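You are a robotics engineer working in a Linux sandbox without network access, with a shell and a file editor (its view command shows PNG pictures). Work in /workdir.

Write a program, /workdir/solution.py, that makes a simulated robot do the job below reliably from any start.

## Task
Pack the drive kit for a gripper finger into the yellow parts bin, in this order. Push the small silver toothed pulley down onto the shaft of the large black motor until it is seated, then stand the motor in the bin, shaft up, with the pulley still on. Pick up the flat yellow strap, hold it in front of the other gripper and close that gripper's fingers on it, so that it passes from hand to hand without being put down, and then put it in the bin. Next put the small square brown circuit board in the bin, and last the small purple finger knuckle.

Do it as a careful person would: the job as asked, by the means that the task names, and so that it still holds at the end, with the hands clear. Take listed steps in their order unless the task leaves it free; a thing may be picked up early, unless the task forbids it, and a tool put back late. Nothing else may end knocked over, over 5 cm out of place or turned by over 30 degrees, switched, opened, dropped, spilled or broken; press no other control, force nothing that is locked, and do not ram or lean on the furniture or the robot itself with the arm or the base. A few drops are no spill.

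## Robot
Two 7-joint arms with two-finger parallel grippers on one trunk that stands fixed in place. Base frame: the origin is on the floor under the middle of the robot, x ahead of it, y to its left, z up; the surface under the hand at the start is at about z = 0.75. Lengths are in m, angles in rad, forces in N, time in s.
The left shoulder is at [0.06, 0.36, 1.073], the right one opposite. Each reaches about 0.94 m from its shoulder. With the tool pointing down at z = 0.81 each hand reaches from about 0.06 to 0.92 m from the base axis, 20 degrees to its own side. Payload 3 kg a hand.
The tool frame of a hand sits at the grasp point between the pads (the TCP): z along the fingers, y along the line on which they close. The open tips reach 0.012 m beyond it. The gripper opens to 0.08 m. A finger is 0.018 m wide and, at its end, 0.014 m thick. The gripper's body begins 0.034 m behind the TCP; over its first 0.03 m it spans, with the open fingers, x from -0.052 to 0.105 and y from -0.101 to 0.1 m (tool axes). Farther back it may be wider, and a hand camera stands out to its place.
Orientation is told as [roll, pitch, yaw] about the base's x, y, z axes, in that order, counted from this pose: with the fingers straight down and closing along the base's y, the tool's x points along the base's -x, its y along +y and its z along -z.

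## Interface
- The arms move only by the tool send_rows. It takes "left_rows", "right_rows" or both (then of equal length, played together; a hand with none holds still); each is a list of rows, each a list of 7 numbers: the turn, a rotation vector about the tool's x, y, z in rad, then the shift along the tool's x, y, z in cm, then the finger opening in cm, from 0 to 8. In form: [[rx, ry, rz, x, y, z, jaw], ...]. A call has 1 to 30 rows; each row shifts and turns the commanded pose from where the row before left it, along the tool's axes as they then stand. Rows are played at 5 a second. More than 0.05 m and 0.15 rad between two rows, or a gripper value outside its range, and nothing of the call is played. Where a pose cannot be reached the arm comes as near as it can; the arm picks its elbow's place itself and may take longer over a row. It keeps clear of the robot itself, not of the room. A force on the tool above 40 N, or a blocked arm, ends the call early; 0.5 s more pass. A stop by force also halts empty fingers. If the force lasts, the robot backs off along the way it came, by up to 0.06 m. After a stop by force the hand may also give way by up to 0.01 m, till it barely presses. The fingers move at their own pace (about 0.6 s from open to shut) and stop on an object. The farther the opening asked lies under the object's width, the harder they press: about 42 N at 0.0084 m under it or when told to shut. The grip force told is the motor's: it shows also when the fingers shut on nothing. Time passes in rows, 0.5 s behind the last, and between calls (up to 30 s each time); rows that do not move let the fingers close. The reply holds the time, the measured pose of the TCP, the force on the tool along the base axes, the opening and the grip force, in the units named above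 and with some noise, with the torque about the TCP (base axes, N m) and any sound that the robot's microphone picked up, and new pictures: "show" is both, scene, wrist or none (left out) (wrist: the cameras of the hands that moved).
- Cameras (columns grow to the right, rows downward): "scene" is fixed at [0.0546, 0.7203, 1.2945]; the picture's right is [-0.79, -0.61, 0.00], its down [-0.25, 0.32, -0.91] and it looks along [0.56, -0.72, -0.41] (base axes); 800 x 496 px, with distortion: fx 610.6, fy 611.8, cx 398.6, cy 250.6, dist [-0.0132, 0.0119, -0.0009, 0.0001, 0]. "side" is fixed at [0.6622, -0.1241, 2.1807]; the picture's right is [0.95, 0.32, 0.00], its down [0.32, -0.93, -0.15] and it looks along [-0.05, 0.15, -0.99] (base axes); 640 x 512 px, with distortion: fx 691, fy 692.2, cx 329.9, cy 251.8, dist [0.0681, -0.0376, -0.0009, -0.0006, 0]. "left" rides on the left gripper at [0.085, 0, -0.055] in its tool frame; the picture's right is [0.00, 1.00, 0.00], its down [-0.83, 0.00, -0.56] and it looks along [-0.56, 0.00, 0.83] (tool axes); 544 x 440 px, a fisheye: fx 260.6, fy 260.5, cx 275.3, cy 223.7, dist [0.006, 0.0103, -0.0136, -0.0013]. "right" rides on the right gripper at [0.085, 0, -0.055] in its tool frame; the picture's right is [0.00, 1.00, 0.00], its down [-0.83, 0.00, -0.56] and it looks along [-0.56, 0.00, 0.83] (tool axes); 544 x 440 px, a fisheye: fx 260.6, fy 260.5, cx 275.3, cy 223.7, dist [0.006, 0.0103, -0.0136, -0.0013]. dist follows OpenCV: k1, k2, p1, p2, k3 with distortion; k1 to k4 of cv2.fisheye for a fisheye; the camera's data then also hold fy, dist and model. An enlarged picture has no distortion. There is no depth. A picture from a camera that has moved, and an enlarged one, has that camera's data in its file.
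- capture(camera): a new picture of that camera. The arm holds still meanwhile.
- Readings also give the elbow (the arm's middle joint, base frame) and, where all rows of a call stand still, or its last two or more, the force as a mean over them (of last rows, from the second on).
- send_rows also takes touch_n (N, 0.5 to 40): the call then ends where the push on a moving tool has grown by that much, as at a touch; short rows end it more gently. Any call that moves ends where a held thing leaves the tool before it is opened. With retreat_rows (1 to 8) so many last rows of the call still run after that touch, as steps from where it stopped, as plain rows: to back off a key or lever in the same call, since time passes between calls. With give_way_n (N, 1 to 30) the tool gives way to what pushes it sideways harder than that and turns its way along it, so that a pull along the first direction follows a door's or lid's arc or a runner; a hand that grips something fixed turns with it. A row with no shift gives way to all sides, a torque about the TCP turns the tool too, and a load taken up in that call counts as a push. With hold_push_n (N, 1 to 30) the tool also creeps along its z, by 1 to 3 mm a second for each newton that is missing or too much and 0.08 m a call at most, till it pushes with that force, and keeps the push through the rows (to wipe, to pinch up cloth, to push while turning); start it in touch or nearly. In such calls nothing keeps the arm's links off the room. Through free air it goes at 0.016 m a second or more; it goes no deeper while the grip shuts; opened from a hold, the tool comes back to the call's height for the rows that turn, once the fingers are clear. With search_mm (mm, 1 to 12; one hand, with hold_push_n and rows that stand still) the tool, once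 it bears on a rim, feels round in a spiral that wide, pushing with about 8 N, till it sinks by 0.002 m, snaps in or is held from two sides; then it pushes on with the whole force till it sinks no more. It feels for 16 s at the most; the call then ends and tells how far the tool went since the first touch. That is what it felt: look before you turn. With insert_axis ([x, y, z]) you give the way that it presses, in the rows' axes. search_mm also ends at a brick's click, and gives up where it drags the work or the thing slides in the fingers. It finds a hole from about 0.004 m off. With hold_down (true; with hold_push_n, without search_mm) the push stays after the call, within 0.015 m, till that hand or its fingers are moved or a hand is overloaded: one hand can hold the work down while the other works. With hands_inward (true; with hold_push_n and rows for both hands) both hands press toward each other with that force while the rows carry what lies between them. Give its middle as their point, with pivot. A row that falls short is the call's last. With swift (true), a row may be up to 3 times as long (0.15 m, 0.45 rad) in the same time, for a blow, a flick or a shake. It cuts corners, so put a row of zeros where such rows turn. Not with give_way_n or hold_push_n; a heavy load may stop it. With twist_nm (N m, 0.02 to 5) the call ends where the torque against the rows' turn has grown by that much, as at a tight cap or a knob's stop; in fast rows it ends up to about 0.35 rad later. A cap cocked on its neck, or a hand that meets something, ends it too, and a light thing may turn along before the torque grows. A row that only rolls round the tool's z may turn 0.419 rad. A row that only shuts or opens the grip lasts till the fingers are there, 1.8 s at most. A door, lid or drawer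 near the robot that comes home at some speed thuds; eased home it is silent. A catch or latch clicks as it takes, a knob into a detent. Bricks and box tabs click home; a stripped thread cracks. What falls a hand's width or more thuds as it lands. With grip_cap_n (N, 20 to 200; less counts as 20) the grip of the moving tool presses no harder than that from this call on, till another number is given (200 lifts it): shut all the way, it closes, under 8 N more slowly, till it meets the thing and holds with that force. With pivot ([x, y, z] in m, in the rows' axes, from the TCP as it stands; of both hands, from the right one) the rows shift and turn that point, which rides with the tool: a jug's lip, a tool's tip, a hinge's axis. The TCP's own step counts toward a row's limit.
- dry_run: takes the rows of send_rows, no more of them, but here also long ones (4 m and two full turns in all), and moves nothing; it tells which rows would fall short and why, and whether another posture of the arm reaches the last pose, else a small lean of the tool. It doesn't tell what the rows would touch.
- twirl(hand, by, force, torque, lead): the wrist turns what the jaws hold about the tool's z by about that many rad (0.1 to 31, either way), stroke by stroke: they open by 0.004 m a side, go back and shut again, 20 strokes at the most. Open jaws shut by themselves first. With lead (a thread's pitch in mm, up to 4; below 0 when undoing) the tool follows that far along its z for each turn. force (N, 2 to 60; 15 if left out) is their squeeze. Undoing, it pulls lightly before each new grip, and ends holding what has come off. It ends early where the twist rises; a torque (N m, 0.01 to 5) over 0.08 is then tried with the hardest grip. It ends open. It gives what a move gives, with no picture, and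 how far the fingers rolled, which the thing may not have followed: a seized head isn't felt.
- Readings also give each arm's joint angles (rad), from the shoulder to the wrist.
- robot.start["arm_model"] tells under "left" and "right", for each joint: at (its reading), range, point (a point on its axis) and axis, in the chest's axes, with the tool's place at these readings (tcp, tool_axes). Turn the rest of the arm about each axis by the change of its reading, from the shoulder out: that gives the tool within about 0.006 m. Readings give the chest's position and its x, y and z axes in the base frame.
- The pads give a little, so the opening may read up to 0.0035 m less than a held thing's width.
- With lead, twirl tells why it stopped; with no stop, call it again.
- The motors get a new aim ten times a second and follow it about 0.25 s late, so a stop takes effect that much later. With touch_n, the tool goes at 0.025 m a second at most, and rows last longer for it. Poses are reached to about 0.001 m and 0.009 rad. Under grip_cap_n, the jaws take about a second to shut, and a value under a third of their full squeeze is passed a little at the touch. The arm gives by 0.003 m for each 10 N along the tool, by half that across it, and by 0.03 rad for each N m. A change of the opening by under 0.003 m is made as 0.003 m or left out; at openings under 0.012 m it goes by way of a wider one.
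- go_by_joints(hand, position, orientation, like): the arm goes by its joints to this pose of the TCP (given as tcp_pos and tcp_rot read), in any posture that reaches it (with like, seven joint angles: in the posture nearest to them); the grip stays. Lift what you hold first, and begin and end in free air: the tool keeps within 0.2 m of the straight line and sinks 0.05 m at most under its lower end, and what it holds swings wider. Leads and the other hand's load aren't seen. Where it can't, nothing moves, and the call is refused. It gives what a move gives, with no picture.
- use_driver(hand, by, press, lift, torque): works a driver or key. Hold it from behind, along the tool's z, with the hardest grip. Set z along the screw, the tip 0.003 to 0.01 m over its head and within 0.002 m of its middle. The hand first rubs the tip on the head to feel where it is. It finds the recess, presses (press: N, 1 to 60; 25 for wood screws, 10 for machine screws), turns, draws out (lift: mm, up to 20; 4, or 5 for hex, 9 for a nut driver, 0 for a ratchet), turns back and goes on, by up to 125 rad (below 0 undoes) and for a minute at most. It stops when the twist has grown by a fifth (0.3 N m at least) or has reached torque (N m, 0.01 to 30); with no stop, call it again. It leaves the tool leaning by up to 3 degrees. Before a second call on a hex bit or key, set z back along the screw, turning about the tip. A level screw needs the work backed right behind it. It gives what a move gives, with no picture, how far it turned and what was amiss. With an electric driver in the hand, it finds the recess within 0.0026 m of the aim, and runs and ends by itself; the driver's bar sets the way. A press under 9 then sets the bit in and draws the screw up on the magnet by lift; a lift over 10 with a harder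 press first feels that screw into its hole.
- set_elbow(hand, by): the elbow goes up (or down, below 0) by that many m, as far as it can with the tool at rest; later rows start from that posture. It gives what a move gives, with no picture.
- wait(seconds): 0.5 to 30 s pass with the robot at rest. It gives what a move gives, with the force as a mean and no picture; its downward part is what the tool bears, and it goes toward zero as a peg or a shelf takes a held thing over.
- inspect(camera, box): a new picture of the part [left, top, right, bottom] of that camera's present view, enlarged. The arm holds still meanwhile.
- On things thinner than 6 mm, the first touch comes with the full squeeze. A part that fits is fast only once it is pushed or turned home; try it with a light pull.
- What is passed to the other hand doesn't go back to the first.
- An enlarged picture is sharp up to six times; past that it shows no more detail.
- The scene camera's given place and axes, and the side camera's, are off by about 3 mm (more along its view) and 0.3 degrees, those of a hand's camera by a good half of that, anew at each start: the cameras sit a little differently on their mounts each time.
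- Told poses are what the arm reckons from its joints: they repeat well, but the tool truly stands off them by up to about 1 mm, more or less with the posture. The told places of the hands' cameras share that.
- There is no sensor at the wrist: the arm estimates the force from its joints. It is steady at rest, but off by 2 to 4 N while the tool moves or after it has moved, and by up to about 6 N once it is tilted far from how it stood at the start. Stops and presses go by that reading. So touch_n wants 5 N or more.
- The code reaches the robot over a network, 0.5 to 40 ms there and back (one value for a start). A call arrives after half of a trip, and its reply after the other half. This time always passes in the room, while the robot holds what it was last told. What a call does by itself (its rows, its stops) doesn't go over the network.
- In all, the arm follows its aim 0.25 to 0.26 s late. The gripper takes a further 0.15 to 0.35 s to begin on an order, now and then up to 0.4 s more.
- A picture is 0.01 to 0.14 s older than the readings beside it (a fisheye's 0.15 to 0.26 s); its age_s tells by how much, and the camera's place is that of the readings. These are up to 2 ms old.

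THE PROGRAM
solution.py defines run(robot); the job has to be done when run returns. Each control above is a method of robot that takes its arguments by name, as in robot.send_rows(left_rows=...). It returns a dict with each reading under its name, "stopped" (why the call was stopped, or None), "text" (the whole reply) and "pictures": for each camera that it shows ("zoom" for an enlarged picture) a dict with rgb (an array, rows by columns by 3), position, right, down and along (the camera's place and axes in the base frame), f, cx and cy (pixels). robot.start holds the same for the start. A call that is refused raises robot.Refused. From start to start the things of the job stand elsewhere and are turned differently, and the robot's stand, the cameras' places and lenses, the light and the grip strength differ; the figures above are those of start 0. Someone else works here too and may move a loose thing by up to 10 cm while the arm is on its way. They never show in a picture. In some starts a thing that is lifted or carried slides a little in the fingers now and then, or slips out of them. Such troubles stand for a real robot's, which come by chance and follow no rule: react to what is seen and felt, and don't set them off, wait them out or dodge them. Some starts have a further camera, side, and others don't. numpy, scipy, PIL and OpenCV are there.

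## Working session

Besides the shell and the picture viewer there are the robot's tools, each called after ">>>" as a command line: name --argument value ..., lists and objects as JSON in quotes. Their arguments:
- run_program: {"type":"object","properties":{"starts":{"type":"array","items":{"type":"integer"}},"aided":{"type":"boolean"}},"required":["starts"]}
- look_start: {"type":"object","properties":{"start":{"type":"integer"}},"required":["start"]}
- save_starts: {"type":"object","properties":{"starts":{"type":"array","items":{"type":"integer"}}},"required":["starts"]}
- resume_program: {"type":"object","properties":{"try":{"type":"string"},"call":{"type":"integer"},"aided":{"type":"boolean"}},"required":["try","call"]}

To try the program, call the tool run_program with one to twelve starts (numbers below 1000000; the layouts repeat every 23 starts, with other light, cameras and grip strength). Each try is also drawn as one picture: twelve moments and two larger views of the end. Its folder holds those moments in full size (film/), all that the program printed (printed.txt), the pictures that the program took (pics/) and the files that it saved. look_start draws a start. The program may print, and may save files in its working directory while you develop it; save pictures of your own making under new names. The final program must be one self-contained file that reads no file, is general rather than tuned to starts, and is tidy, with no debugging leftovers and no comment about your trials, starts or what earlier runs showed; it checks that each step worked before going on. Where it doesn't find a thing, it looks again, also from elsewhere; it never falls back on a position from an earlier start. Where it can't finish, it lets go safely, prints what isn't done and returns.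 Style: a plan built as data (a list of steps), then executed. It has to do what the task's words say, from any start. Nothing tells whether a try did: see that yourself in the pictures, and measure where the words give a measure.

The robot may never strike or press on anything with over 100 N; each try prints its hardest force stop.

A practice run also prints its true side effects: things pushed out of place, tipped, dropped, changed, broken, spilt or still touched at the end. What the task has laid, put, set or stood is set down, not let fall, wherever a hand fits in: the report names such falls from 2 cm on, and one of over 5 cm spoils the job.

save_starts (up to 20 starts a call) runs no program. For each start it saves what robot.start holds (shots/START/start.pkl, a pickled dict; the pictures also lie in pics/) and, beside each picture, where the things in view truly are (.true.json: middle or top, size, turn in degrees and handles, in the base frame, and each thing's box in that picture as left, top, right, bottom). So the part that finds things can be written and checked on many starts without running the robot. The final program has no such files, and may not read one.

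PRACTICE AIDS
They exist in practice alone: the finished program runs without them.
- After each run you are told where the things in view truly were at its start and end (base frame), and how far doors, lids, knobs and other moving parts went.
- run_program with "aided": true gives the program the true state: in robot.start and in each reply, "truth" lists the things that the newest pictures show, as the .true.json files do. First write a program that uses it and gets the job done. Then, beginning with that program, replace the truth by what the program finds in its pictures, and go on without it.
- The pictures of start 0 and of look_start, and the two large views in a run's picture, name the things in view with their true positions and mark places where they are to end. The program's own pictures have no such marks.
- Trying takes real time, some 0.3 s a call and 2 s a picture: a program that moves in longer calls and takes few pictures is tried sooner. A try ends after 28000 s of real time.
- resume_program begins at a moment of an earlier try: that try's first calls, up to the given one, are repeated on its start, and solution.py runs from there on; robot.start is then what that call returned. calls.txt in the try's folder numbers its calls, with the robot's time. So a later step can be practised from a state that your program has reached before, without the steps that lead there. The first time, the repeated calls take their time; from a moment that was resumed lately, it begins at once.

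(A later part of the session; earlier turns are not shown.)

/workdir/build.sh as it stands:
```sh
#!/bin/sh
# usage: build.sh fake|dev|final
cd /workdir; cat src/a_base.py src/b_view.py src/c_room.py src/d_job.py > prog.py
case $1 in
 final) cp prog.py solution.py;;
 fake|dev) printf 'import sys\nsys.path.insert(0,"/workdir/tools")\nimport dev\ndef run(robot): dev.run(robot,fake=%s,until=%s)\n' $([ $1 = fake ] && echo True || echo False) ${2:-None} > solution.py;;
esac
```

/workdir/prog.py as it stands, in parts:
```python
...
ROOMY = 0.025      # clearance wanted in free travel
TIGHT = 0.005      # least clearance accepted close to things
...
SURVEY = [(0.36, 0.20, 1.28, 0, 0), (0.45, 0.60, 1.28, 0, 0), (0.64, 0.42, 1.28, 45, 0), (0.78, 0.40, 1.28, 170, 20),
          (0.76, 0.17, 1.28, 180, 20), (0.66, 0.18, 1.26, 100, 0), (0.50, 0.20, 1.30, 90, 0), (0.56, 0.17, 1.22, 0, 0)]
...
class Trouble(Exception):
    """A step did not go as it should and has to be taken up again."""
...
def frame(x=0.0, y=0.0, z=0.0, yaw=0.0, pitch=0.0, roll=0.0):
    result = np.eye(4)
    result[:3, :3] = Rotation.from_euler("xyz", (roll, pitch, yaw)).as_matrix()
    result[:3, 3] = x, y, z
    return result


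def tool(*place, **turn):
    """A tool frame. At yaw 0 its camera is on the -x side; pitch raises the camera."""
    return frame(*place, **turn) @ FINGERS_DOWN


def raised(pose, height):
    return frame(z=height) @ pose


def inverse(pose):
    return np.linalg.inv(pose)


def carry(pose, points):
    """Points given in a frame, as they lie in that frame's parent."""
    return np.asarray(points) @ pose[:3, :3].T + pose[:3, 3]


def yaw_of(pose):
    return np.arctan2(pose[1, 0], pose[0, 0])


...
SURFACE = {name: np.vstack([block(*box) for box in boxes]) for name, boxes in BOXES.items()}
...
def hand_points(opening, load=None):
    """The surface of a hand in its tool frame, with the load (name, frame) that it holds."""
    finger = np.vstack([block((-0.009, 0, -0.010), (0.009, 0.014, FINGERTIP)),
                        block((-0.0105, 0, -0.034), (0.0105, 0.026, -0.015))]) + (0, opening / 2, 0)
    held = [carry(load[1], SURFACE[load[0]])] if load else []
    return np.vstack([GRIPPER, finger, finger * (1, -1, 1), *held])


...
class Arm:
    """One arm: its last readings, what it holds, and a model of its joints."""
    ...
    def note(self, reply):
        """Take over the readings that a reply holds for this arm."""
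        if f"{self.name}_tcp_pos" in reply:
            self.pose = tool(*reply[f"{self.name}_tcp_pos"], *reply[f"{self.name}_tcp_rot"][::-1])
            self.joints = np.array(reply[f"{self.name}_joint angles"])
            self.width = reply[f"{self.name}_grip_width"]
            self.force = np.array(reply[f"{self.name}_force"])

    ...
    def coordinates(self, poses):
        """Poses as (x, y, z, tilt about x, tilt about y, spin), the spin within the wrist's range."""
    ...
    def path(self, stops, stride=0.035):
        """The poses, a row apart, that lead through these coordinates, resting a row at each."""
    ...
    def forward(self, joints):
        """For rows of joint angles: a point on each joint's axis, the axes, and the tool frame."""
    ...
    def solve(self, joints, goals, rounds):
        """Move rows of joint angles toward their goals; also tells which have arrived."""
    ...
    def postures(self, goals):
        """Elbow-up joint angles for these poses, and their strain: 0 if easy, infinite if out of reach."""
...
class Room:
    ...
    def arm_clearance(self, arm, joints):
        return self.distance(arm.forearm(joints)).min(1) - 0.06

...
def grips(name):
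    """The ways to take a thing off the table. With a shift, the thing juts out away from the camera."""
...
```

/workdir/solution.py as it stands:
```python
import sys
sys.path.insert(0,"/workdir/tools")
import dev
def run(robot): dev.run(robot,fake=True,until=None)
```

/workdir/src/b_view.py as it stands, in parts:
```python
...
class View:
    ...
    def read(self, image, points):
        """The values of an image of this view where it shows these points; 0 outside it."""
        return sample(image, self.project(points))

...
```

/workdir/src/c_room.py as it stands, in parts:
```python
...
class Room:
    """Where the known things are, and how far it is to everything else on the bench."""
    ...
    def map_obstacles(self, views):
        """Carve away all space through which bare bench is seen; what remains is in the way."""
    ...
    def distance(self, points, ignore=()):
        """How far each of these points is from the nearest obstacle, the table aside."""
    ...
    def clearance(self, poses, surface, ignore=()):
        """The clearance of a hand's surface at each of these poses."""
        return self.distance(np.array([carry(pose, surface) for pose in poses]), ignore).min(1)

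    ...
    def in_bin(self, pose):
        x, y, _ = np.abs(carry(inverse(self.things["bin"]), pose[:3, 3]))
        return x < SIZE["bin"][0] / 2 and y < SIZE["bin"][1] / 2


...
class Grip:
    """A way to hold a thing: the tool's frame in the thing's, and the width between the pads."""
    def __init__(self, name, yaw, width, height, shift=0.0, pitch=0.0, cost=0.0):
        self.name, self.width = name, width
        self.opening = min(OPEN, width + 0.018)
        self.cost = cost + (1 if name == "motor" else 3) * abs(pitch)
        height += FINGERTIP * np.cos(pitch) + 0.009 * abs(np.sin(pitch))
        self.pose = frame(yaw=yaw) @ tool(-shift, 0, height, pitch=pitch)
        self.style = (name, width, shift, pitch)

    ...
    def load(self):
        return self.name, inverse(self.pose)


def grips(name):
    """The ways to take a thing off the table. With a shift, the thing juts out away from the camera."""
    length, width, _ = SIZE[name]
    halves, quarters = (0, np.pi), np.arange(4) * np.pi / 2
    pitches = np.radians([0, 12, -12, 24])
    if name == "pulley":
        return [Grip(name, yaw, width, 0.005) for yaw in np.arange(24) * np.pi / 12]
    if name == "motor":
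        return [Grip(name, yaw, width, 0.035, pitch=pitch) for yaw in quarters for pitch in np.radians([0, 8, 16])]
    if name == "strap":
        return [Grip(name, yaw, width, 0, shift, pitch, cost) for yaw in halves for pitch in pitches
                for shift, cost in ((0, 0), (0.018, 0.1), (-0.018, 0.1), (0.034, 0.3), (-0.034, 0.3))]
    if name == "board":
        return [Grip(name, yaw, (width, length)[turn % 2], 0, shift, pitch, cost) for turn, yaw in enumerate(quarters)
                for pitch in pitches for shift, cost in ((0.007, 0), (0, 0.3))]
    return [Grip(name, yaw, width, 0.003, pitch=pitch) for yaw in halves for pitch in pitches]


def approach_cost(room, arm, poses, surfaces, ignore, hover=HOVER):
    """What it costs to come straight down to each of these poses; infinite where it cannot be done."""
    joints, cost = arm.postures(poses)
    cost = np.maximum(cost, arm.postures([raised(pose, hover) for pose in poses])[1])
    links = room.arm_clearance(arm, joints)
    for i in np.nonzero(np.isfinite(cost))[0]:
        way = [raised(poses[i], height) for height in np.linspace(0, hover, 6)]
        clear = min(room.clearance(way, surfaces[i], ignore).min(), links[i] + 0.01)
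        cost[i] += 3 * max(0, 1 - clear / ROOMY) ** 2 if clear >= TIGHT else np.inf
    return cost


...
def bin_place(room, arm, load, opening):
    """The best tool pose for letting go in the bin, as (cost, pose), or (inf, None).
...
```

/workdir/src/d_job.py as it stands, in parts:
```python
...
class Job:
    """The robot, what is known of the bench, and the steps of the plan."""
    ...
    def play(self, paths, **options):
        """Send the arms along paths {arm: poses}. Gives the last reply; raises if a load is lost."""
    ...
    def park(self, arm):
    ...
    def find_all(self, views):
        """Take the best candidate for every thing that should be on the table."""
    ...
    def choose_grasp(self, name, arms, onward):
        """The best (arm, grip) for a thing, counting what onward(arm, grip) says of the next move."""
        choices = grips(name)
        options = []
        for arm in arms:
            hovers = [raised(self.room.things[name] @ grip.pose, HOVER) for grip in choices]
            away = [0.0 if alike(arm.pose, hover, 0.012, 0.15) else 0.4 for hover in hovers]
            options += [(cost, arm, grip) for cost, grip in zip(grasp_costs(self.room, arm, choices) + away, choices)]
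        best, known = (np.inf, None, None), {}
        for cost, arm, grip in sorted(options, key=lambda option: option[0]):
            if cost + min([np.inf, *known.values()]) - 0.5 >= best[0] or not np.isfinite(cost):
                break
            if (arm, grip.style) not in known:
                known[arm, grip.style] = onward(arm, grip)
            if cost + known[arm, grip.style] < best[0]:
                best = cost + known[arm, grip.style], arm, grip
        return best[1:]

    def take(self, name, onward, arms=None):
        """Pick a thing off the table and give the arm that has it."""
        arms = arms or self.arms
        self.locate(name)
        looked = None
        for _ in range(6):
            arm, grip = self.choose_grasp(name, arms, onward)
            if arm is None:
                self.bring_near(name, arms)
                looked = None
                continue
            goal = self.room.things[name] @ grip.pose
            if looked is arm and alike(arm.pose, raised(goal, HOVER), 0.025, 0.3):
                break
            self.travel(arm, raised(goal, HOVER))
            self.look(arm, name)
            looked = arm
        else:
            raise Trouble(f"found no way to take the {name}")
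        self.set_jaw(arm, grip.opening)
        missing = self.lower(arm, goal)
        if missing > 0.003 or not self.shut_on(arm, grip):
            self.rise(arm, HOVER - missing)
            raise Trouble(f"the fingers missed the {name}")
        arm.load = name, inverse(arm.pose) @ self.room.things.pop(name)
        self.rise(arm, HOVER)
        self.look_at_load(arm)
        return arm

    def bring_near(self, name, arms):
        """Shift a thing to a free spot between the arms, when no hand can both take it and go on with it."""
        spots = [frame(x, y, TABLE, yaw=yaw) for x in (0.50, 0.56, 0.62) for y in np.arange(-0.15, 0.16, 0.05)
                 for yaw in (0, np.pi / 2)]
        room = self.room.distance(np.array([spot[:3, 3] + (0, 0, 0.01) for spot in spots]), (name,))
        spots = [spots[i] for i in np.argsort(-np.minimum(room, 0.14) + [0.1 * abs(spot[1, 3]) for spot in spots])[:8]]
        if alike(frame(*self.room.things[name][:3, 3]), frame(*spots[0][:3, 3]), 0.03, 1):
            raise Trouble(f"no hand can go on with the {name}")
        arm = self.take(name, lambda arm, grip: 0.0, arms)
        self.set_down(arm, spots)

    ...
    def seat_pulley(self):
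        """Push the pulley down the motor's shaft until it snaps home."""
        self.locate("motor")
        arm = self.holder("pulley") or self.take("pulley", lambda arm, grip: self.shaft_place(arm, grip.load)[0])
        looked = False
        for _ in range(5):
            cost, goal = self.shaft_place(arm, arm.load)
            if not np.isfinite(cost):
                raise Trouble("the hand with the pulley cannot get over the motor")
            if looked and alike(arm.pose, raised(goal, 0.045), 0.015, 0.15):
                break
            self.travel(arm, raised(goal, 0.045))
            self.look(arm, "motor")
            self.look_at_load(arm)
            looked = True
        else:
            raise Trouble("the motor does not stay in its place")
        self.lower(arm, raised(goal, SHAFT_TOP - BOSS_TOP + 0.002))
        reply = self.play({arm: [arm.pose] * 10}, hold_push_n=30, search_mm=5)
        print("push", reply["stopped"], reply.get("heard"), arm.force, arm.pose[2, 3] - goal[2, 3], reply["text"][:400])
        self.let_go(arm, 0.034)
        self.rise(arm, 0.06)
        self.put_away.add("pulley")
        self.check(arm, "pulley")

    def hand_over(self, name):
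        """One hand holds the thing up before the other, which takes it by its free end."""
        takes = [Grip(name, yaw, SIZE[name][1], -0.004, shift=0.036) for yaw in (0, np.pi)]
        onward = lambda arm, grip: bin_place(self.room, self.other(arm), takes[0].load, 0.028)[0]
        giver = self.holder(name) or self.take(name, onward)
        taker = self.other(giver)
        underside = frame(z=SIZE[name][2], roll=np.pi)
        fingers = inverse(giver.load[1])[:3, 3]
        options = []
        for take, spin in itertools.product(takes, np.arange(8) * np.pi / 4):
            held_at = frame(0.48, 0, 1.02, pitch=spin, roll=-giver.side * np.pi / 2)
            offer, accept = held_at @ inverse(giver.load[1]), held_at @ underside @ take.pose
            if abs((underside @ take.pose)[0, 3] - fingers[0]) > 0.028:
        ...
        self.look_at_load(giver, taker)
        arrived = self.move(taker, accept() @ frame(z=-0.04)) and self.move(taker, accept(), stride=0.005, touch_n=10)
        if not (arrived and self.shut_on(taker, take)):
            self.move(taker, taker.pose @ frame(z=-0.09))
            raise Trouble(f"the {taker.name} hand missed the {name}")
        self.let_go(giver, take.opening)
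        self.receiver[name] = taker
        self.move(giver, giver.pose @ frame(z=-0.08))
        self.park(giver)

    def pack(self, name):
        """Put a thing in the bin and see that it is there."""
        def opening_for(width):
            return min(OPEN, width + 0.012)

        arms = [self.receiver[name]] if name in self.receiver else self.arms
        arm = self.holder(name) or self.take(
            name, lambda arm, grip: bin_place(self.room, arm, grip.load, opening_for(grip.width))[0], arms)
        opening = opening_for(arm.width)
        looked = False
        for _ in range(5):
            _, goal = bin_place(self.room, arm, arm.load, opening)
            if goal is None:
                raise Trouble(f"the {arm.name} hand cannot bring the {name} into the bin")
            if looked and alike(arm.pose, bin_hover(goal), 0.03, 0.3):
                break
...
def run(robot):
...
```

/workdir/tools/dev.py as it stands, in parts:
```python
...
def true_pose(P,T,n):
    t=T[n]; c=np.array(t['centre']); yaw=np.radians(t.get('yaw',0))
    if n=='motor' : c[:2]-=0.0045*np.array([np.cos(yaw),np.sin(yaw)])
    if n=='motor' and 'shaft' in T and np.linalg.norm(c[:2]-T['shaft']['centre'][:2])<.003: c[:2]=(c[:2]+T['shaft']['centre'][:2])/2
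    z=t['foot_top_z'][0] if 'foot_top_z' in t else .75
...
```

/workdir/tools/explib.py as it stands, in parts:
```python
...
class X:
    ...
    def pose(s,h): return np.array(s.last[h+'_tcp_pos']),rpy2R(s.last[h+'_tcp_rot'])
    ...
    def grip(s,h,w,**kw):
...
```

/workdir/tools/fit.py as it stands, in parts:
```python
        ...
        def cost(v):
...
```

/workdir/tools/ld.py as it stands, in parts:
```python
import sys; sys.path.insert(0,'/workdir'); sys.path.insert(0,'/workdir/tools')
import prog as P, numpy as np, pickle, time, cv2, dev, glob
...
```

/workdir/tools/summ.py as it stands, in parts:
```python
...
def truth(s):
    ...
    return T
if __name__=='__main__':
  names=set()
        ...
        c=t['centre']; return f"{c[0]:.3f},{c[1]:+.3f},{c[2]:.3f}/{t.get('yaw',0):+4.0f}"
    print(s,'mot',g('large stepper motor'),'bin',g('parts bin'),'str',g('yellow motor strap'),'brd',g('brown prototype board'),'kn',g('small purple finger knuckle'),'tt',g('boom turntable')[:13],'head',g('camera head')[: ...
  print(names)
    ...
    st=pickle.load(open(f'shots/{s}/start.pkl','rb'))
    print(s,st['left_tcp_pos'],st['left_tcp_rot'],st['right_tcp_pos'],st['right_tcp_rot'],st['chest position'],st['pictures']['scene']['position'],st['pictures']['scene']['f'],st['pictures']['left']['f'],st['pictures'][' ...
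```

View /workdir/v/a.png

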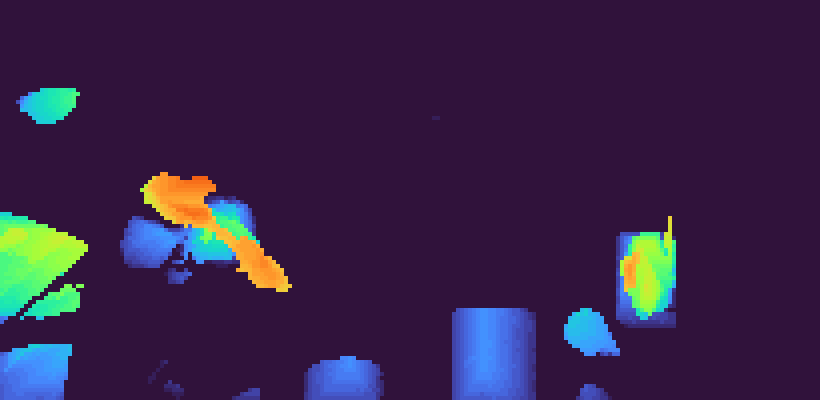

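```bash
cd /workdir; python - <<'E'
p='src/c_room.py'; s=open(p).read()
s=s.replace("        return [Grip(name, yaw, width, 0.005) for yaw in np.arange(24) * np.pi / 12]\n","        return [Grip(name, yaw, width, height, pitch=pitch, cost=cost) for yaw in np.arange(24) * np.pi / 12\n                for pitch in pitches[:3] for height, cost in ((0.005, 0), (0.008, 0.5))]\n")
s=s.replace("        cost[i] += 3 * max(0, 1 - clear / ROOMY) ** 2 if clear >= TIGHT else np.inf\n","        cost[i] += 3 * max(0, 1 - clear / ROOMY) ** 2 + 4 * max(0, 1 - clear / TIGHT) if clear > 0.002 else np.inf\n")
s=s.replace("self.style = (name, width, shift, pitch)","self.style = (width, height, shift, pitch)")
open(p,'w').write(s)
p='src/d_job.py'; s=open(p).read()
s=s.replace('''    def take(self, name, onward, arms=None):
        """Pick a thing off the table and give the arm that has it."""
        arms = arms or self.arms
''','''    def take(self, name, arms, onward=None):
        """Pick a thing off the table with one of these arms, and give that arm."""
''')
s=s.replace("            if arm is None:\n                self.bring_near","            if arm is None and onward is None:\n                raise Trouble(f\"no hand can get at the {name}\")\n            if arm is None:\n                self.bring_near")
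s=s.replace("known[arm, grip.style] = onward(arm, grip)","known[arm, grip.style] = onward(arm, grip) if onward else 0.0")
s=s.replace("self.take(name, lambda arm, grip: 0.0, arms)","self.take(name, arms)")
s=s.replace('self.take("pulley", lambda','self.take("pulley", self.arms, lambda').replace("self.take(name, onward)","self.take(name, self.arms, onward)")
s=s.replace("            name, lambda arm, grip: bin_place(self.room, arm, grip.load, opening_for(grip.width))[0], arms)","            name, arms, lambda arm, grip: bin_place(self.room, arm, grip.load, opening_for(grip.width))[0])")
s=s.replace("hold_push_n=30, search_mm=5)","hold_push_n=30, search_mm=5, insert_axis=(-arm.pose[2, :3]).tolist())")
open(p,'w').write(s)
E
cat > tools/mock.py <<'E'
"""Kinematic mock: runs the plan on every layout with true places and a shifted real obstacle map."""
import sys; sys.path.insert(0,'/workdir/tools')
from ld import *
from summ import truth
import os, io, contextlib, traceback
from scipy import ndimage
Rot=P.Rotation
if not os.path.exists('/workdir/v/gap.npy'):
    V,T=survey('010_start107')
    class R: start=pickle.load(open('/workdir/shots/0/start.pkl','rb'))
    j=P.Job(R); j.find_all(V); j.room.map_obstacles(V); np.save('/workdir/v/gap.npy',j.room.gap)
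GAP=np.load('/workdir/v/gap.npy')
class Mock:
    class Refused(Exception): pass
    def __init__(s,st):
        s.start=st; s.a={n:P.Arm(n,st) for n in('left','right')}; s.t=0; s.job=None; s.minc=1; s.calls=0; s.w={'left':.08,'right':.08}
    def reply(s,**k):
        r=dict(stopped=None,text='',time_s=s.t,**k)
        for n,a in s.a.items():
            r[n+'_tcp_pos']=a.pose[:3,3]; r[n+'_tcp_rot']=Rot.from_matrix((a.pose@P.FINGERS_DOWN)[:3,:3]).as_euler('xyz'); r[n+'_joint angles']=a.joints; r[n+'_grip_width']=s.w[n]; r[n+'_force']=[0,0,0]
        return r
    def send_rows(s,left_rows=None,right_rows=None,**kw):
        s.calls+=1; out={}
        for n,rows in(('left',left_rows),('right',right_rows)):
            if not rows: continue
            a=s.a[n]; assert len(rows)<=30
            for r in rows:
                assert np.linalg.norm(r[:3])<=.15 and np.linalg.norm(r[3:6])<=5 and 0<=r[6]<=8,r
                S=np.eye(4); S[:3,:3]=Rot.from_rotvec(r[:3]).as_matrix(); S[:3,3]=np.array(r[3:6])/100
                a.pose=a.pose@S; q,ok=a.solve(a.joints[None],a.pose[None],4); a.joints=q[0]
                if not ok[0]: print('  !! unreachable',n,np.round(a.pose[:3,3],3),np.round(a.joints,2))
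                s.t+=.2
            if 'search_mm' in kw: a.pose=P.raised(a.pose,-.019); out['heard']='snap'
            s.w[n]=r[6]/100 if r[6] else (s.w[n] if s.job.arms[n=='right'].load else s.expect-.001)
        s.t+=.5
        return s.reply(**out)
    def go_by_joints(s,hand,position,orientation,like):
        a=s.a[hand]; a.joints=np.array(like); a.pose=a.forward(a.joints[None])[2][0]; print('  reset',hand); return s.reply()
def trial(layout,seed=None,verbose=False):
    T=truth(layout); T={dev.NAMES[k]:v for k,v in T.items() if k in dev.NAMES}|{'head':T['camera head']}
    shift=np.array(T['head']['centre'][:2])-(.793,-.314)
    things={n:dev.true_pose(P,T,n) for n in P.SIZE if n in T}; things['pulley']=P.frame(.630+shift[0],-.150+shift[1],.75)
    m=Mock(pickle.load(open(f'/workdir/shots/{layout}/start.pkl','rb')))
    gap=ndimage.shift(GAP,(shift[0]/.008,shift[1]/.008,0),order=1,mode='nearest')
    note=''
    if seed is not None:
        rng=np.random.default_rng(seed); room=P.Room(); room.gap=gap; room.things=things
        for _ in range(100):
            n=rng.choice(['motor','pulley','strap','board','knuckle']); a=rng.uniform(0,6.3); d=rng.uniform(.04,.1)
            new=P.frame(d*np.cos(a),d*np.sin(a))@things[n]@P.frame(yaw=rng.uniform(-.5,.5))
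            if room.distance(P.carry(new,P.SURFACE[n]),(n,)).min()>.03 and not room.in_bin(new) and new[0,3]>.42+shift[0]+.0: things[n]=new; note=f'moved {n} to {np.round(new[:2,3],3)}'; break
    class J(P.Job):
        def __init__(s,r): super().__init__(r); m.job=s
        def survey(s):
            x,y,z,*_=P.SURVEY[-1]
            s.play({a:a.path([a.coordinates(P.tool(x,a.side*y,z))]) for a in s.arms}); s.room.things=dict(things); s.room.gap=gap
        def look(s,*a): pass
        def look_at_load(s,*a): pass
        def check(s,arm,name):
            if name!='pulley':
                L=P.inverse(s.room.things['bin'])@s.room.things[name]; print(f'  {name} by {arm.name} fall {s.fall*1000:.0f}',end=';')
        def let_go(s,arm,o):
            if arm.load: s.fall=P.carry(arm.pose@arm.load[1],P.SURFACE[arm.load[0]])[:,2].min()-.754
            super().let_go(arm,o)
        def shut_on(s,arm,grip):
            m.expect=grip.width
            if grip.pose[2,3]>.011:
                c=s.room.clearance([arm.pose],P.hand_points(grip.opening),(grip.name,))[0]
                if c<.008 or grip.style[3]: print(f'  [{grip.name} clear {c*1000:.0f} pitch {np.degrees(grip.style[3]):.0f}]',end='')
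            return super().shut_on(arm,grip)
        def bring_near(s,name,*a): print('  RELAY',name,end=''); super().bring_near(name,*a)
    old=P.Job; P.Job=J; buf=io.StringIO(); t0=time.time()
    try:
        with contextlib.redirect_stdout(buf):
            try: P.run(m)
            except Exception: traceback.print_exc(file=sys.stdout)
    finally: P.Job=old
    txt=' '.join(l.split('done:')[0] if not l.startswith('NOT') else l for l in buf.getvalue().splitlines() if not l.startswith('push'))
    print(layout,note,f'{m.t:.0f}s cpu {time.time()-t0:.0f}s',' '.join(txt.split())[:900],flush=True)
if __name__=='__main__':
    seed=int(sys.argv[1])
    for l in map(int,sys.argv[2:]): trial(l,None if seed<0 else seed*100+l)
E
./build.sh fake; export OMP_NUM_THREADS=1 OPENBLAS_NUM_THREADS=1; timeout 500 python tools/mock.py -1 15 4
```

```text
15  9s cpu 26s RELAY pulleyseat the pulley on the motor's shaft: no hand can get at the pulley RELAY pulleyseat the pulley on the motor's shaft: no hand can get at the pulley RELAY pulleyseat the pulley on the motor's shaft: no hand can get at the pulley RELAY pulleyseat the pulley on the motor's shaft: no hand can get at the pulley RELAY pulleyseat the pulley on the motor's shaft: no hand can get at the pulley RELAY pulleyseat the pulley on the motor's shaft: no hand can get at the pulley NOT done: seat the pulley on the motor's shaft; stand the motor in the bin; pass the strap from hand to hand; put the strap in the bin; put the circuit board in the bin; put the knuckle in the bin
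4  8s cpu 18s RELAY pulleyseat the pulley on the motor's shaft: no hand can get at the pulley RELAY pulleyseat the pulley on the motor's shaft: no hand can get at the pulley RELAY pulleyseat the pulley on the motor's shaft: no hand can get at the pulley RELAY pulleyseat the pulley on the motor's shaft: no hand can get at the pulley RELAY pulleyseat the pulley on the motor's shaft: no hand can get at the pulley RELAY pulleyseat the pulley on the motor's shaft: no hand can get at the pulley NOT done: seat the pulley on the motor's shaft; stand the motor in the bin; pass the strap from hand to hand; put the strap in the bin; put the circuit board in the bin; put the knuckle in the bin
```

```bash
cd /workdir; python - <<'E'
p='src/d_job.py'; s=open(p).read()
old=s[s.index("        best, known = (np.inf, None, None), {}"):s.index("    def take(self")]
s=s.replace(old,'''        best, known = (np.inf, None, None), {arm: {} for arm in arms}
        for cost, arm, grip in sorted(options, key=lambda option: option[0]):
            if cost + 0.3 >= best[0]:
                break
            if grip.style not in known[arm] and len(known[arm]) < 3:
                known[arm][grip.style] = onward(arm, grip) if onward else 0.0
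            total = cost + known[arm].get(grip.style, np.inf)
            if total < best[0]:
                best = total, arm, grip
        return best[1:]

''')
open(p,'w').write(s)
E
./build.sh fake; export OMP_NUM_THREADS=1 OPENBLAS_NUM_THREADS=1; timeout 550 python tools/mock.py -1 15 4 0 1 2 3 > v/o1.txt & timeout 550 python tools/mock.py -1 5 6 7 8 9 11 > v/o2.txt; wait; cat v/o1.txt v/o2.txt
```

```text
15  214s cpu 45s [pulley clear 3 pitch 0]push None snap [0 0 0] -0.000500000000000056 motor by right fall -3; reset right reset left strap by right fall 1; reset right board by left fall 15; [knuckle clear 52 pitch -12] knuckle by left fall 16; reset left
4  194s cpu 42s [pulley clear 25 pitch -12]push None snap [0 0 0] -0.000500000000000056 motor by left fall -3; reset right !! unreachable left [0.714 0.216 0.911] [ 2.81 -0.53 -2.59 1.96 -0.77 0.47 -1.86] !! unreachable left [0.714 0.216 0.906] [ 2.81 -0.54 -2.59 1.96 -0.79 0.46 -1.84] !! unreachable left [0.714 0.216 0.901] [ 2.81 -0.56 -2.59 1.95 -0.81 0.46 -1.83] !! unreachable left [0.714 0.216 0.896] [ 2.81 -0.57 -2.59 1.95 -0.82 0.45 -1.82] !! unreachable left [0.714 0.216 0.891] [ 2.81 -0.58 -2.59 1.95 -0.84 0.45 -1.81] !! unreachable left [0.714 0.216 0.886] [ 2.81 -0.59 -2.59 1.95 -0.86 0.45 -1.79] !! unreachable left [0.714 0.216 0.881] [ 2.81 -0.6 -2.6 1.94 -0.88 0.44 -1.78] !! unreachable left [0.714 0.216 0.876] [ 2.81 -0.61 -2.6 1.94 -0.89 0.44 -1.77] !! unreachable left [0.714 0.216 0.871] [ 2.81 -0.62 -2.6 1.94 -0.91 0.44 -1.76] !! unreachable left [0.714 0.216 0.866] [ 2.81 -0.64 -2.6 1
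0  245s cpu 55s [motor clear 30 pitch 16] motor by left fall -3; reset right strap by left fall 1; RELAY board reset left [board clear 17 pitch -12] board by left fall 15; [knuckle clear 21 pitch 24] knuckle by left fall 15; reset left
1  195s cpu 41s motor by left fall -3; strap by left fall 1; [board clear 67 pitch -12] board by left fall 14; [knuckle clear 18 pitch -12] knuckle by left fall 16;
2  196s cpu 44s [pulley clear 6 pitch 12]push None snap [0 0 0] -0.0004999999999999449 motor by right fall -3; reset right strap by left fall -0; board by left fall 16; [knuckle clear 20 pitch -12] knuckle by left fall 16; reset left
3  34s cpu 4s [pulley clear 27 pitch -12]push None snap [0 0 0] -0.0004999999999998339 RELAY motorstand the motor in the bin: no hand can get at the motor RELAY motorstand the motor in the bin: no hand can get at the motor RELAY motorstand the motor in the bin: no hand can get at the motor RELAY motorstand the motor in the bin: no hand can get at the motor RELAY motorstand the motor in the bin: no hand can get at the motor RELAY motorstand the motor in the bin: no hand can get at the motor NOT done: stand the motor in the bin; pass the strap from hand to hand; put the strap in the bin; put the circuit board in the bin; put the knuckle in the bin
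5  214s cpu 43s [pulley clear 18 pitch -12]push None snap [0 0 0] -0.0004999999999997229 motor by left fall -3; strap by left fall 1; [board clear 25 pitch -12] board by left fall 15; knuckle by left fall 17;
6  217s cpu 40s [motor clear 62 pitch 16] motor by left fall -3; reset left reset right strap by left fall 12; [board clear 23 pitch -12] board by right fall 15; [knuckle clear 22 pitch -12] knuckle by left fall 16;
7  206s cpu 50s motor by left fall -3; strap by left fall 1; board by left fall 14; [knuckle clear 44 pitch -12] knuckle by left fall 17; reset left
8  194s cpu 31s [motor clear 27 pitch 16] motor by right fall -3; reset right strap by left fall 40; reset left board by right fall 20; knuckle by left fall 18;
9  243s cpu 64s motor by left fall -3; strap by left fall 1; RELAY board reset left reset right board by left fall 16; knuckle by left fall 17;
11  217s cpu 63s [motor clear 30 pitch 8] motor by left fall -3; reset right strap by left fall 1; board by left fall 15; [knuckle clear 28 pitch -12] knuckle by left fall 17;/workdir/prog.py:749: UserWarning: Gimbal lock detected. Setting third angle to zero since it is not possible to uniquely determine all angles.
  reply = self.note(self.robot.send_rows(**{key: part[first:first + 30] for key, part in rows.items()}, **options))
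/workdir/prog.py:749: UserWarning: Gimbal lock detected. Setting third angle to zero since it is not possible to uniquely determine all angles.
  reply = self.note(self.robot.send_rows(**{key: part[first:first + 30] for key, part in rows.items()}, **options))
/workdir/prog.py:777: UserWarning: Gimbal lock detected. Setting third angle to zero since it is not possible to uniquely determine all angles.
  self.note(self.robot.go_by_joints(hand=arm.name, position=goal[:3, 3].tolist(),
/workdir/prog.py:777: UserWarning: Gimbal lock detected. Setting third angle to zero since it is not possible to uniquely determine all angles.
  self.note(self.robot.go_by_joints(hand=arm.name, position=goal[:3, 3].tolist(),
```

```bash
cd /workdir; python - <<'E'
p='src/c_room.py'; s=open(p).read()
s=s.replace('(1 if name == "motor" else 3) * abs(pitch)','(1 if name == "motor" else 6) * abs(pitch)')
s=s.replace("3 * max(0, 1 - clear / ROOMY) ** 2 + 4","2 * max(0, 1 - clear / 0.02) ** 2 + 4")
s=s.replace("        return [Grip(name, yaw, width, 0.035, pitch=pitch) for yaw in quarters for pitch in np.radians([0, 8, 16])]\n","        return [Grip(name, yaw, width, 0.035, shift, pitch, cost) for yaw in quarters\n                for pitch in np.radians([0, 8, 16, -15]) for shift, cost in ((0, 0), (0.01, 0.5))]\n")
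open(p,'w').write(s)
p='src/d_job.py'; s=open(p).read()
s=s.replace("        self.park(giver)\n","        self.park(giver)\n        self.park(taker)\n")
s=s.replace("len(known[arm]) < 3","len(known[arm]) < 4")
open(p,'w').write(s)
p='tools/mock.py'; s=open(p).read()
s=s.replace("print(f'  {name} by {arm.name} fall {s.fall*1000:.0f}',end=';')","print(f'  {name} {arm.name[0]} ({L[0,3]*1000:.0f},{L[1,3]*1000:.0f}) f{s.fall*1000:.0f}',end=';')")
s=s.replace("txt=' '.join(l.split('done:')[0] if not l.startswith('NOT') else l for l in buf.getvalue().splitlines() if not l.startswith('push'))","txt=' '.join(l.split('done:')[0].split('push None')[0] if not l.startswith('NOT') else 'NOT DONE' for l in buf.getvalue().splitlines())").replace("[:900]","[:420]")
s=s.replace("import os, io","import warnings; warnings.simplefilter('ignore')\nimport os, io")
open(p,'w').write(s)
E
./build.sh fake; export OMP_NUM_THREADS=1 OPENBLAS_NUM_THREADS=1; timeout 570 python tools/mock.py -1 3 8 10 12 13 14 16 4 > v/o1.txt & timeout 570 python tools/mock.py -1 17 18 19 20 21 22 6 2 > v/o2.txt; wait; cat v/o1.txt v/o2.txt
```

```text
3  259s cpu 47s RELAY motor [motor clear 23 pitch -15] reset right motor l (-24,-12) f-3; strap l (10,-61) f1; board r (31,-57) f20; [knuckle clear 11 pitch 24] knuckle l (28,-21) f15;
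8  198s cpu 31s [motor clear 27 pitch 16] motor r (15,-40) f-3; reset right strap l (-12,-85) f40; board r (-37,-57) f20; knuckle l (-42,-21) f18; reset left
10  188s cpu 48s motor r (-14,-12) f-3; reset right strap l (15,-61) f1; board l (42,-58) f18; [knuckle clear 11 pitch -12] knuckle l (46,-21) f17;
12  200s cpu 50s motor l (-24,-12) f-3; strap l (10,-61) f1; board l (35,-58) f16; [knuckle clear 14 pitch -12] knuckle l (38,-29) f16;
13  204s cpu 47s motor l (24,-12) f-3; reset right strap l (-13,-61) f1; [board clear 54 pitch -12] board l (-38,-37) f15; knuckle l (-42,-67) f17;
14  275s cpu 60s RELAY motor [motor clear 20 pitch -15] motor l (-24,-12) f-3; reset right strap l (13,-61) f1; board l (39,-58) f14; RELAY knuckle [knuckle clear 16 pitch -12] reset right knuckle l (47,-59) f16;
16  188s cpu 39s motor r (-24,-12) f-3; reset right strap l (10,-61) f1; board l (35,-58) f16; knuckle l (42,-67) f17;
4  194s cpu 44s motor l (-24,-12) f-3; reset left reset right strap l (13,-61) f1; [board clear 93 pitch -12] board l (38,-33) f14; knuckle l (42,-67) f17;
17  9s cpu 24s RELAY pulleyseat the pulley on the motor's shaft: no hand can get at the pulley RELAY pulleyseat the pulley on the motor's shaft: no hand can get at the pulley RELAY pulleyseat the pulley on the motor's shaft: no hand can get at the pulley RELAY pulleyseat the pulley on the motor's shaft: no hand can get at the pulley RELAY pulleyseat the pulley on the motor's shaft: no hand can get at the pulley RELAY pulleyseat the
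18  208s cpu 51s motor l (-24,-12) f-3; reset left strap r (13,-61) f1; board r (38,-58) f15; [knuckle clear 38 pitch 24] knuckle l (17,-64) f20;
19  209s cpu 54s [motor clear 166 pitch 8] motor l (-33,-12) f-3; reset left strap l (7,-61) f1; [board clear 31 pitch -12] board l (26,-33) f14; knuckle l (41,-63) f16;
20  211s cpu 50s motor l (-24,-12) f-3; strap l (13,-61) f1; board l (35,-58) f16; knuckle l (42,-67) f17;
21  178s cpu 53s motor r (24,-24) f-3; strap l (-3,-69) f13; board l (-35,-21) f19; knuckle l (-45,-71) f16;
22  207s cpu 53s motor l (-14,-12) f-3; strap l (15,-61) f1; board l (45,-58) f14; !! unreachable left [0.398 0.303 0.865] [ 1.01 -0.23 -0.96 2.89 -0.46 0.42 2.03] !! unreachable left [0.398 0.303 0.865] [ 0.99 -0.22 -0.94 2.89 -0.45 0.42 2.03] knuckle l (42,-29) f20;
6  230s cpu 44s [motor clear 62 pitch 16] motor l (-30,-12) f-3; reset left reset right strap l (15,-59) f12; [board clear 23 pitch -12] board r (26,-53) f15; knuckle l (35,-33) f20;
2  196s cpu 49s [pulley clear 6 pitch 12] motor r (24,-12) f-3; reset right strap l (-15,-65) f-0; board l (-37,-58) f16; knuckle l (-44,-63) f16;
```

>>> run_program --starts '[107]' --aided true

```text
start 107: the program ran to its end; ended at 63 s after 28 calls; force stops 0; side effects: none; picture: runs/011_start107/film.png
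truly, at the start (base frame, m): large stepper motor shaft middle [0.578, -0.16, 0.809], turned to -0.0 degrees (shut 0.0, open 360.0); large stepper motor middle [0.578, -0.156, 0.775], turned 91.0 degrees; spares bin top [0.651, 0.06, 0.754], turned -19.0 degrees; yellow motor strap middle [0.47, -0.176, 0.752], turned -5.0 degrees; parts bin middle [0.651, 0.06, 0.812], turned -19.0 degrees; brown prototype board middle [0.537, -0.234, 0.752], turned -48.0 degrees; small purple finger knuckle middle [0.571, 0.354, 0.756], turned 36.0 degrees; boom forearm middle [0.667, -0.458, 1.056], turned to 0.0 degrees (shut 0.0, open 25.0); boom signal wire middle [0.685, -0.383, 0.98]; boom servo wire middle [0.697, -0.388, 0.966]; camera head middle [0.793, -0.314, 1.034], turned to 0.0 degrees (shut 0.0, open 40.0); boom video cable middle [0.731, -0.394, 0.98]; camera head lead middle [0.776, -0.362, 1.01]; lens focus ring middle [0.822, -0.277, 1.041], turned to 0.0 degrees (shut 0.0, open 120.0); boom upper link middle [0.662, -0.489, 0.987], turned to -0.0 degrees (shut 0.0, open 20.0); boom turntable middle [0.707, -0.399, 0.852], turned to -0.0 degrees (shut 0.0, open 20.0)
truly, at the end (base frame, m): large stepper motor shaft middle [0.578, -0.16, 0.809], turned to -0.0 degrees (shut 0.0, open 360.0); large stepper motor middle [0.578, -0.156, 0.775], turned 91.0 degrees; spares bin top [0.651, 0.06, 0.754], turned -19.0 degrees; yellow motor strap middle [0.47, -0.176, 0.752], turned -5.0 degrees; parts bin middle [0.651, 0.06, 0.812], turned -19.0 degrees; brown prototype board middle [0.537, -0.234, 0.752], turned -48.0 degrees; small purple finger knuckle middle [0.571, 0.354, 0.756], turned 36.0 degrees; boom forearm middle [0.667, -0.458, 1.056], turned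 to 0.0 degrees (shut 0.0, open 25.0); bottle cap middle [0.46, -0.75, 0.966], turned 90.0 degrees; boom upper link middle [0.662, -0.489, 0.987], turned to -0.0 degrees (shut 0.0, open 20.0); boom signal wire middle [0.685, -0.383, 0.98]; boom servo wire middle [0.697, -0.388, 0.966]; water bottle middle [0.46, -0.75, 0.854], turned 90.0 degrees; boom video cable middle [0.731, -0.394, 0.98]; press lever middle [0.766, 0.48, 1.031], turned to -0.0 degrees (shut 0.0, open 125.0)
truly, parts that move: large stepper motor shaft turns from 0 (shut) to 360 (open) degrees: -0 at the start, -0 to -0 on the way, -0 at the end; boom forearm turns from 0 (shut) to 25 (open) degrees: 0 at the start, 0 to 0 on the way, 0 at the end; camera head turns from 0 (shut) to 40 (open) degrees: 0 at the start, 0 to 0 on the way, 0 at the end; lens focus ring turns from 0 (shut) to 120 (open) degrees: 0 at the start, 0 to 0 on the way, 0 at the end; boom upper link turns from 0 (shut) to 20 (open) degrees: -0 at the start, -0 to -0 on the way, -0 at the end; boom turntable turns from 0 (shut) to 20 (open) degrees: -0 at the start, -0 to -0 on the way, -0 at the end; press lever turns from 0 (shut) to 125 (open) degrees: -0 at the start, -0 to -0 on the way, -0 at the end
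   survey bin[-0.8 -2.5 -0] motor[-2.4 -0.3 2] ? strap[-1.8 -2.7 -0] board[-1.6 -2.7 -2] knuckle[-1.2 -0.8 2]
done: survey the bench
seat the pulley on the motor's shaft: no hand can get at the pulley
seat the pulley on the motor's shaft: no hand can get at the pulley
seat the pulley on the motor's shaft: no hand can get at the pulley
seat the pulley on the motor's shaft: no hand can get at the pulley
seat the pulley on the motor's shaft: no hand can get at the pulley
seat the pulley on the motor's shaft: no hand can get at the pulley
NOT done: seat the pulley on the motor's shaft; stand the motor in the bin; pass the strap from hand to hand; put the strap in the bin; put the circuit board in the bin; put the knuckle in the bin
sim 64s real 93s cpu 36s calls 28
```

```bash
cd /workdir; cat > tools/t4.py <<'E'
import sys; sys.path.insert(0,'/workdir/tools')
from ld import *
from summ import truth
V,T=survey(sys.argv[1])
class R: start=pickle.load(open('shots/0/start.pkl','rb')); Refused=Exception
j=P.Job(R); j.find_all(V); j.room.map_obstacles(V); room=j.room
def show():
  print({n:np.round(p[:2,3],3).tolist()+[round(np.degrees(P.yaw_of(p)))] for n,p in room.things.items()})
  out=[]
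  for k in P.grips('pulley'):
    pose=room.things['pulley']@k.pose; S=P.hand_points(k.opening)
    D=np.array([room.distance(P.carry(P.raised(pose,h),S),('pulley',)) for h in np.linspace(0,.1,6)]); i=np.unravel_index(D.argmin(),D.shape)
    out.append((D.min(),round(np.degrees(P.yaw_of(pose@P.FINGERS_DOWN))),np.round(k.style,3).tolist(),i[0],np.round(S[i[1]],3).tolist(),[round(a.postures([pose])[1][0],1) for a in j.arms],np.round(room.arm_clearance(j.arms[1],j.arms[1].postures([pose])[0]),3)))
  for o in sorted(out,key=lambda o:-o[0])[:7]: print(round(o[0]*1000,1),*o[1:])
show()
T=truth(17); T={dev.NAMES[k]:v for k,v in T.items() if k in dev.NAMES}
room.things={n:dev.true_pose(P,T,n) for n in P.SIZE if n in T}; room.things['pulley']=P.frame(.63,-.05,.75); room.gap=P.ndimage.shift(room.gap,(0,12.5,0),order=1,mode='nearest')
show()
E
python tools/t4.py 011_start107
```

```text
{'bin': [0.65, 0.057, -19], 'motor': [0.576, -0.161, 3], 'pulley': [0.628, -0.153, 7], 'strap': [0.468, -0.179, -5], 'board': [0.535, -0.237, 130], 'knuckle': [0.57, 0.353, 38]}
0.0 7 [0.018, 0.017, 0.0, 0.0] 0 [-0.021, 0.088, -0.041] [np.float64(0.0), np.float64(0.0)] [0.095]
0.0 7 [0.018, 0.02, 0.0, 0.0] 0 [-0.021, 0.088, -0.041] [np.float64(0.0), np.float64(0.0)] [0.097]
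0.0 7 [0.018, 0.019, 0.0, 0.209] 0 [-0.02, 0.088, -0.034] [np.float64(0.9), np.float64(0.0)] [0.1]
0.0 7 [0.018, 0.022, 0.0, 0.209] 0 [-0.02, 0.088, -0.034] [np.float64(0.8), np.float64(0.0)] [0.102]
0.0 7 [0.018, 0.019, 0.0, -0.209] 0 [-0.02, 0.096, -0.034] [np.float64(0.0), np.float64(0.0)] [0.103]
0.0 7 [0.018, 0.022, 0.0, -0.209] 0 [-0.02, 0.096, -0.034] [np.float64(0.0), np.float64(0.0)] [0.105]
0.0 22 [0.018, 0.017, 0.0, 0.0] 0 [-0.02, 0.104, -0.034] [np.float64(0.0), np.float64(0.0)] [0.095]
{'bin': [0.665, 0.126, -2], 'motor': [0.709, -0.078, -48], 'strap': [0.595, -0.13, 30], 'board': [0.51, -0.064, 166], 'knuckle': [0.428, 0.037, 15], 'pulley': [0.63, -0.05, 0]}
1.9 45 [0.018, 0.019, 0.0, -0.209] 0 [-0.02, 0.072, -0.034] [np.float64(0.1), np.float64(0.0)] [0.087]
1.9 45 [0.018, 0.022, 0.0, -0.209] 0 [-0.02, 0.072, -0.034] [np.float64(0.1), np.float64(0.0)] [0.089]
1.9 -135 [0.018, 0.019, 0.0, 0.209] 0 [0.02, -0.072, -0.034] [np.float64(0.0), np.float64(inf)] [0.087]
1.9 -135 [0.018, 0.022, 0.0, 0.209] 0 [0.02, -0.072, -0.034] [np.float64(0.0), np.float64(inf)] [0.089]
0.0 0 [0.018, 0.017, 0.0, 0.0] 0 [-0.02, 0.064, -0.034] [np.float64(0.0), np.float64(0.0)] [0.073]
0.0 0 [0.018, 0.02, 0.0, 0.0] 0 [-0.02, 0.064, -0.034] [np.float64(0.0), np.float64(0.0)] [0.075]
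0.0 0 [0.018, 0.019, 0.0, 0.209] 0 [-0.02, 0.064, -0.034] [np.float64(0.0), np.float64(0.0)] [0.073]
```

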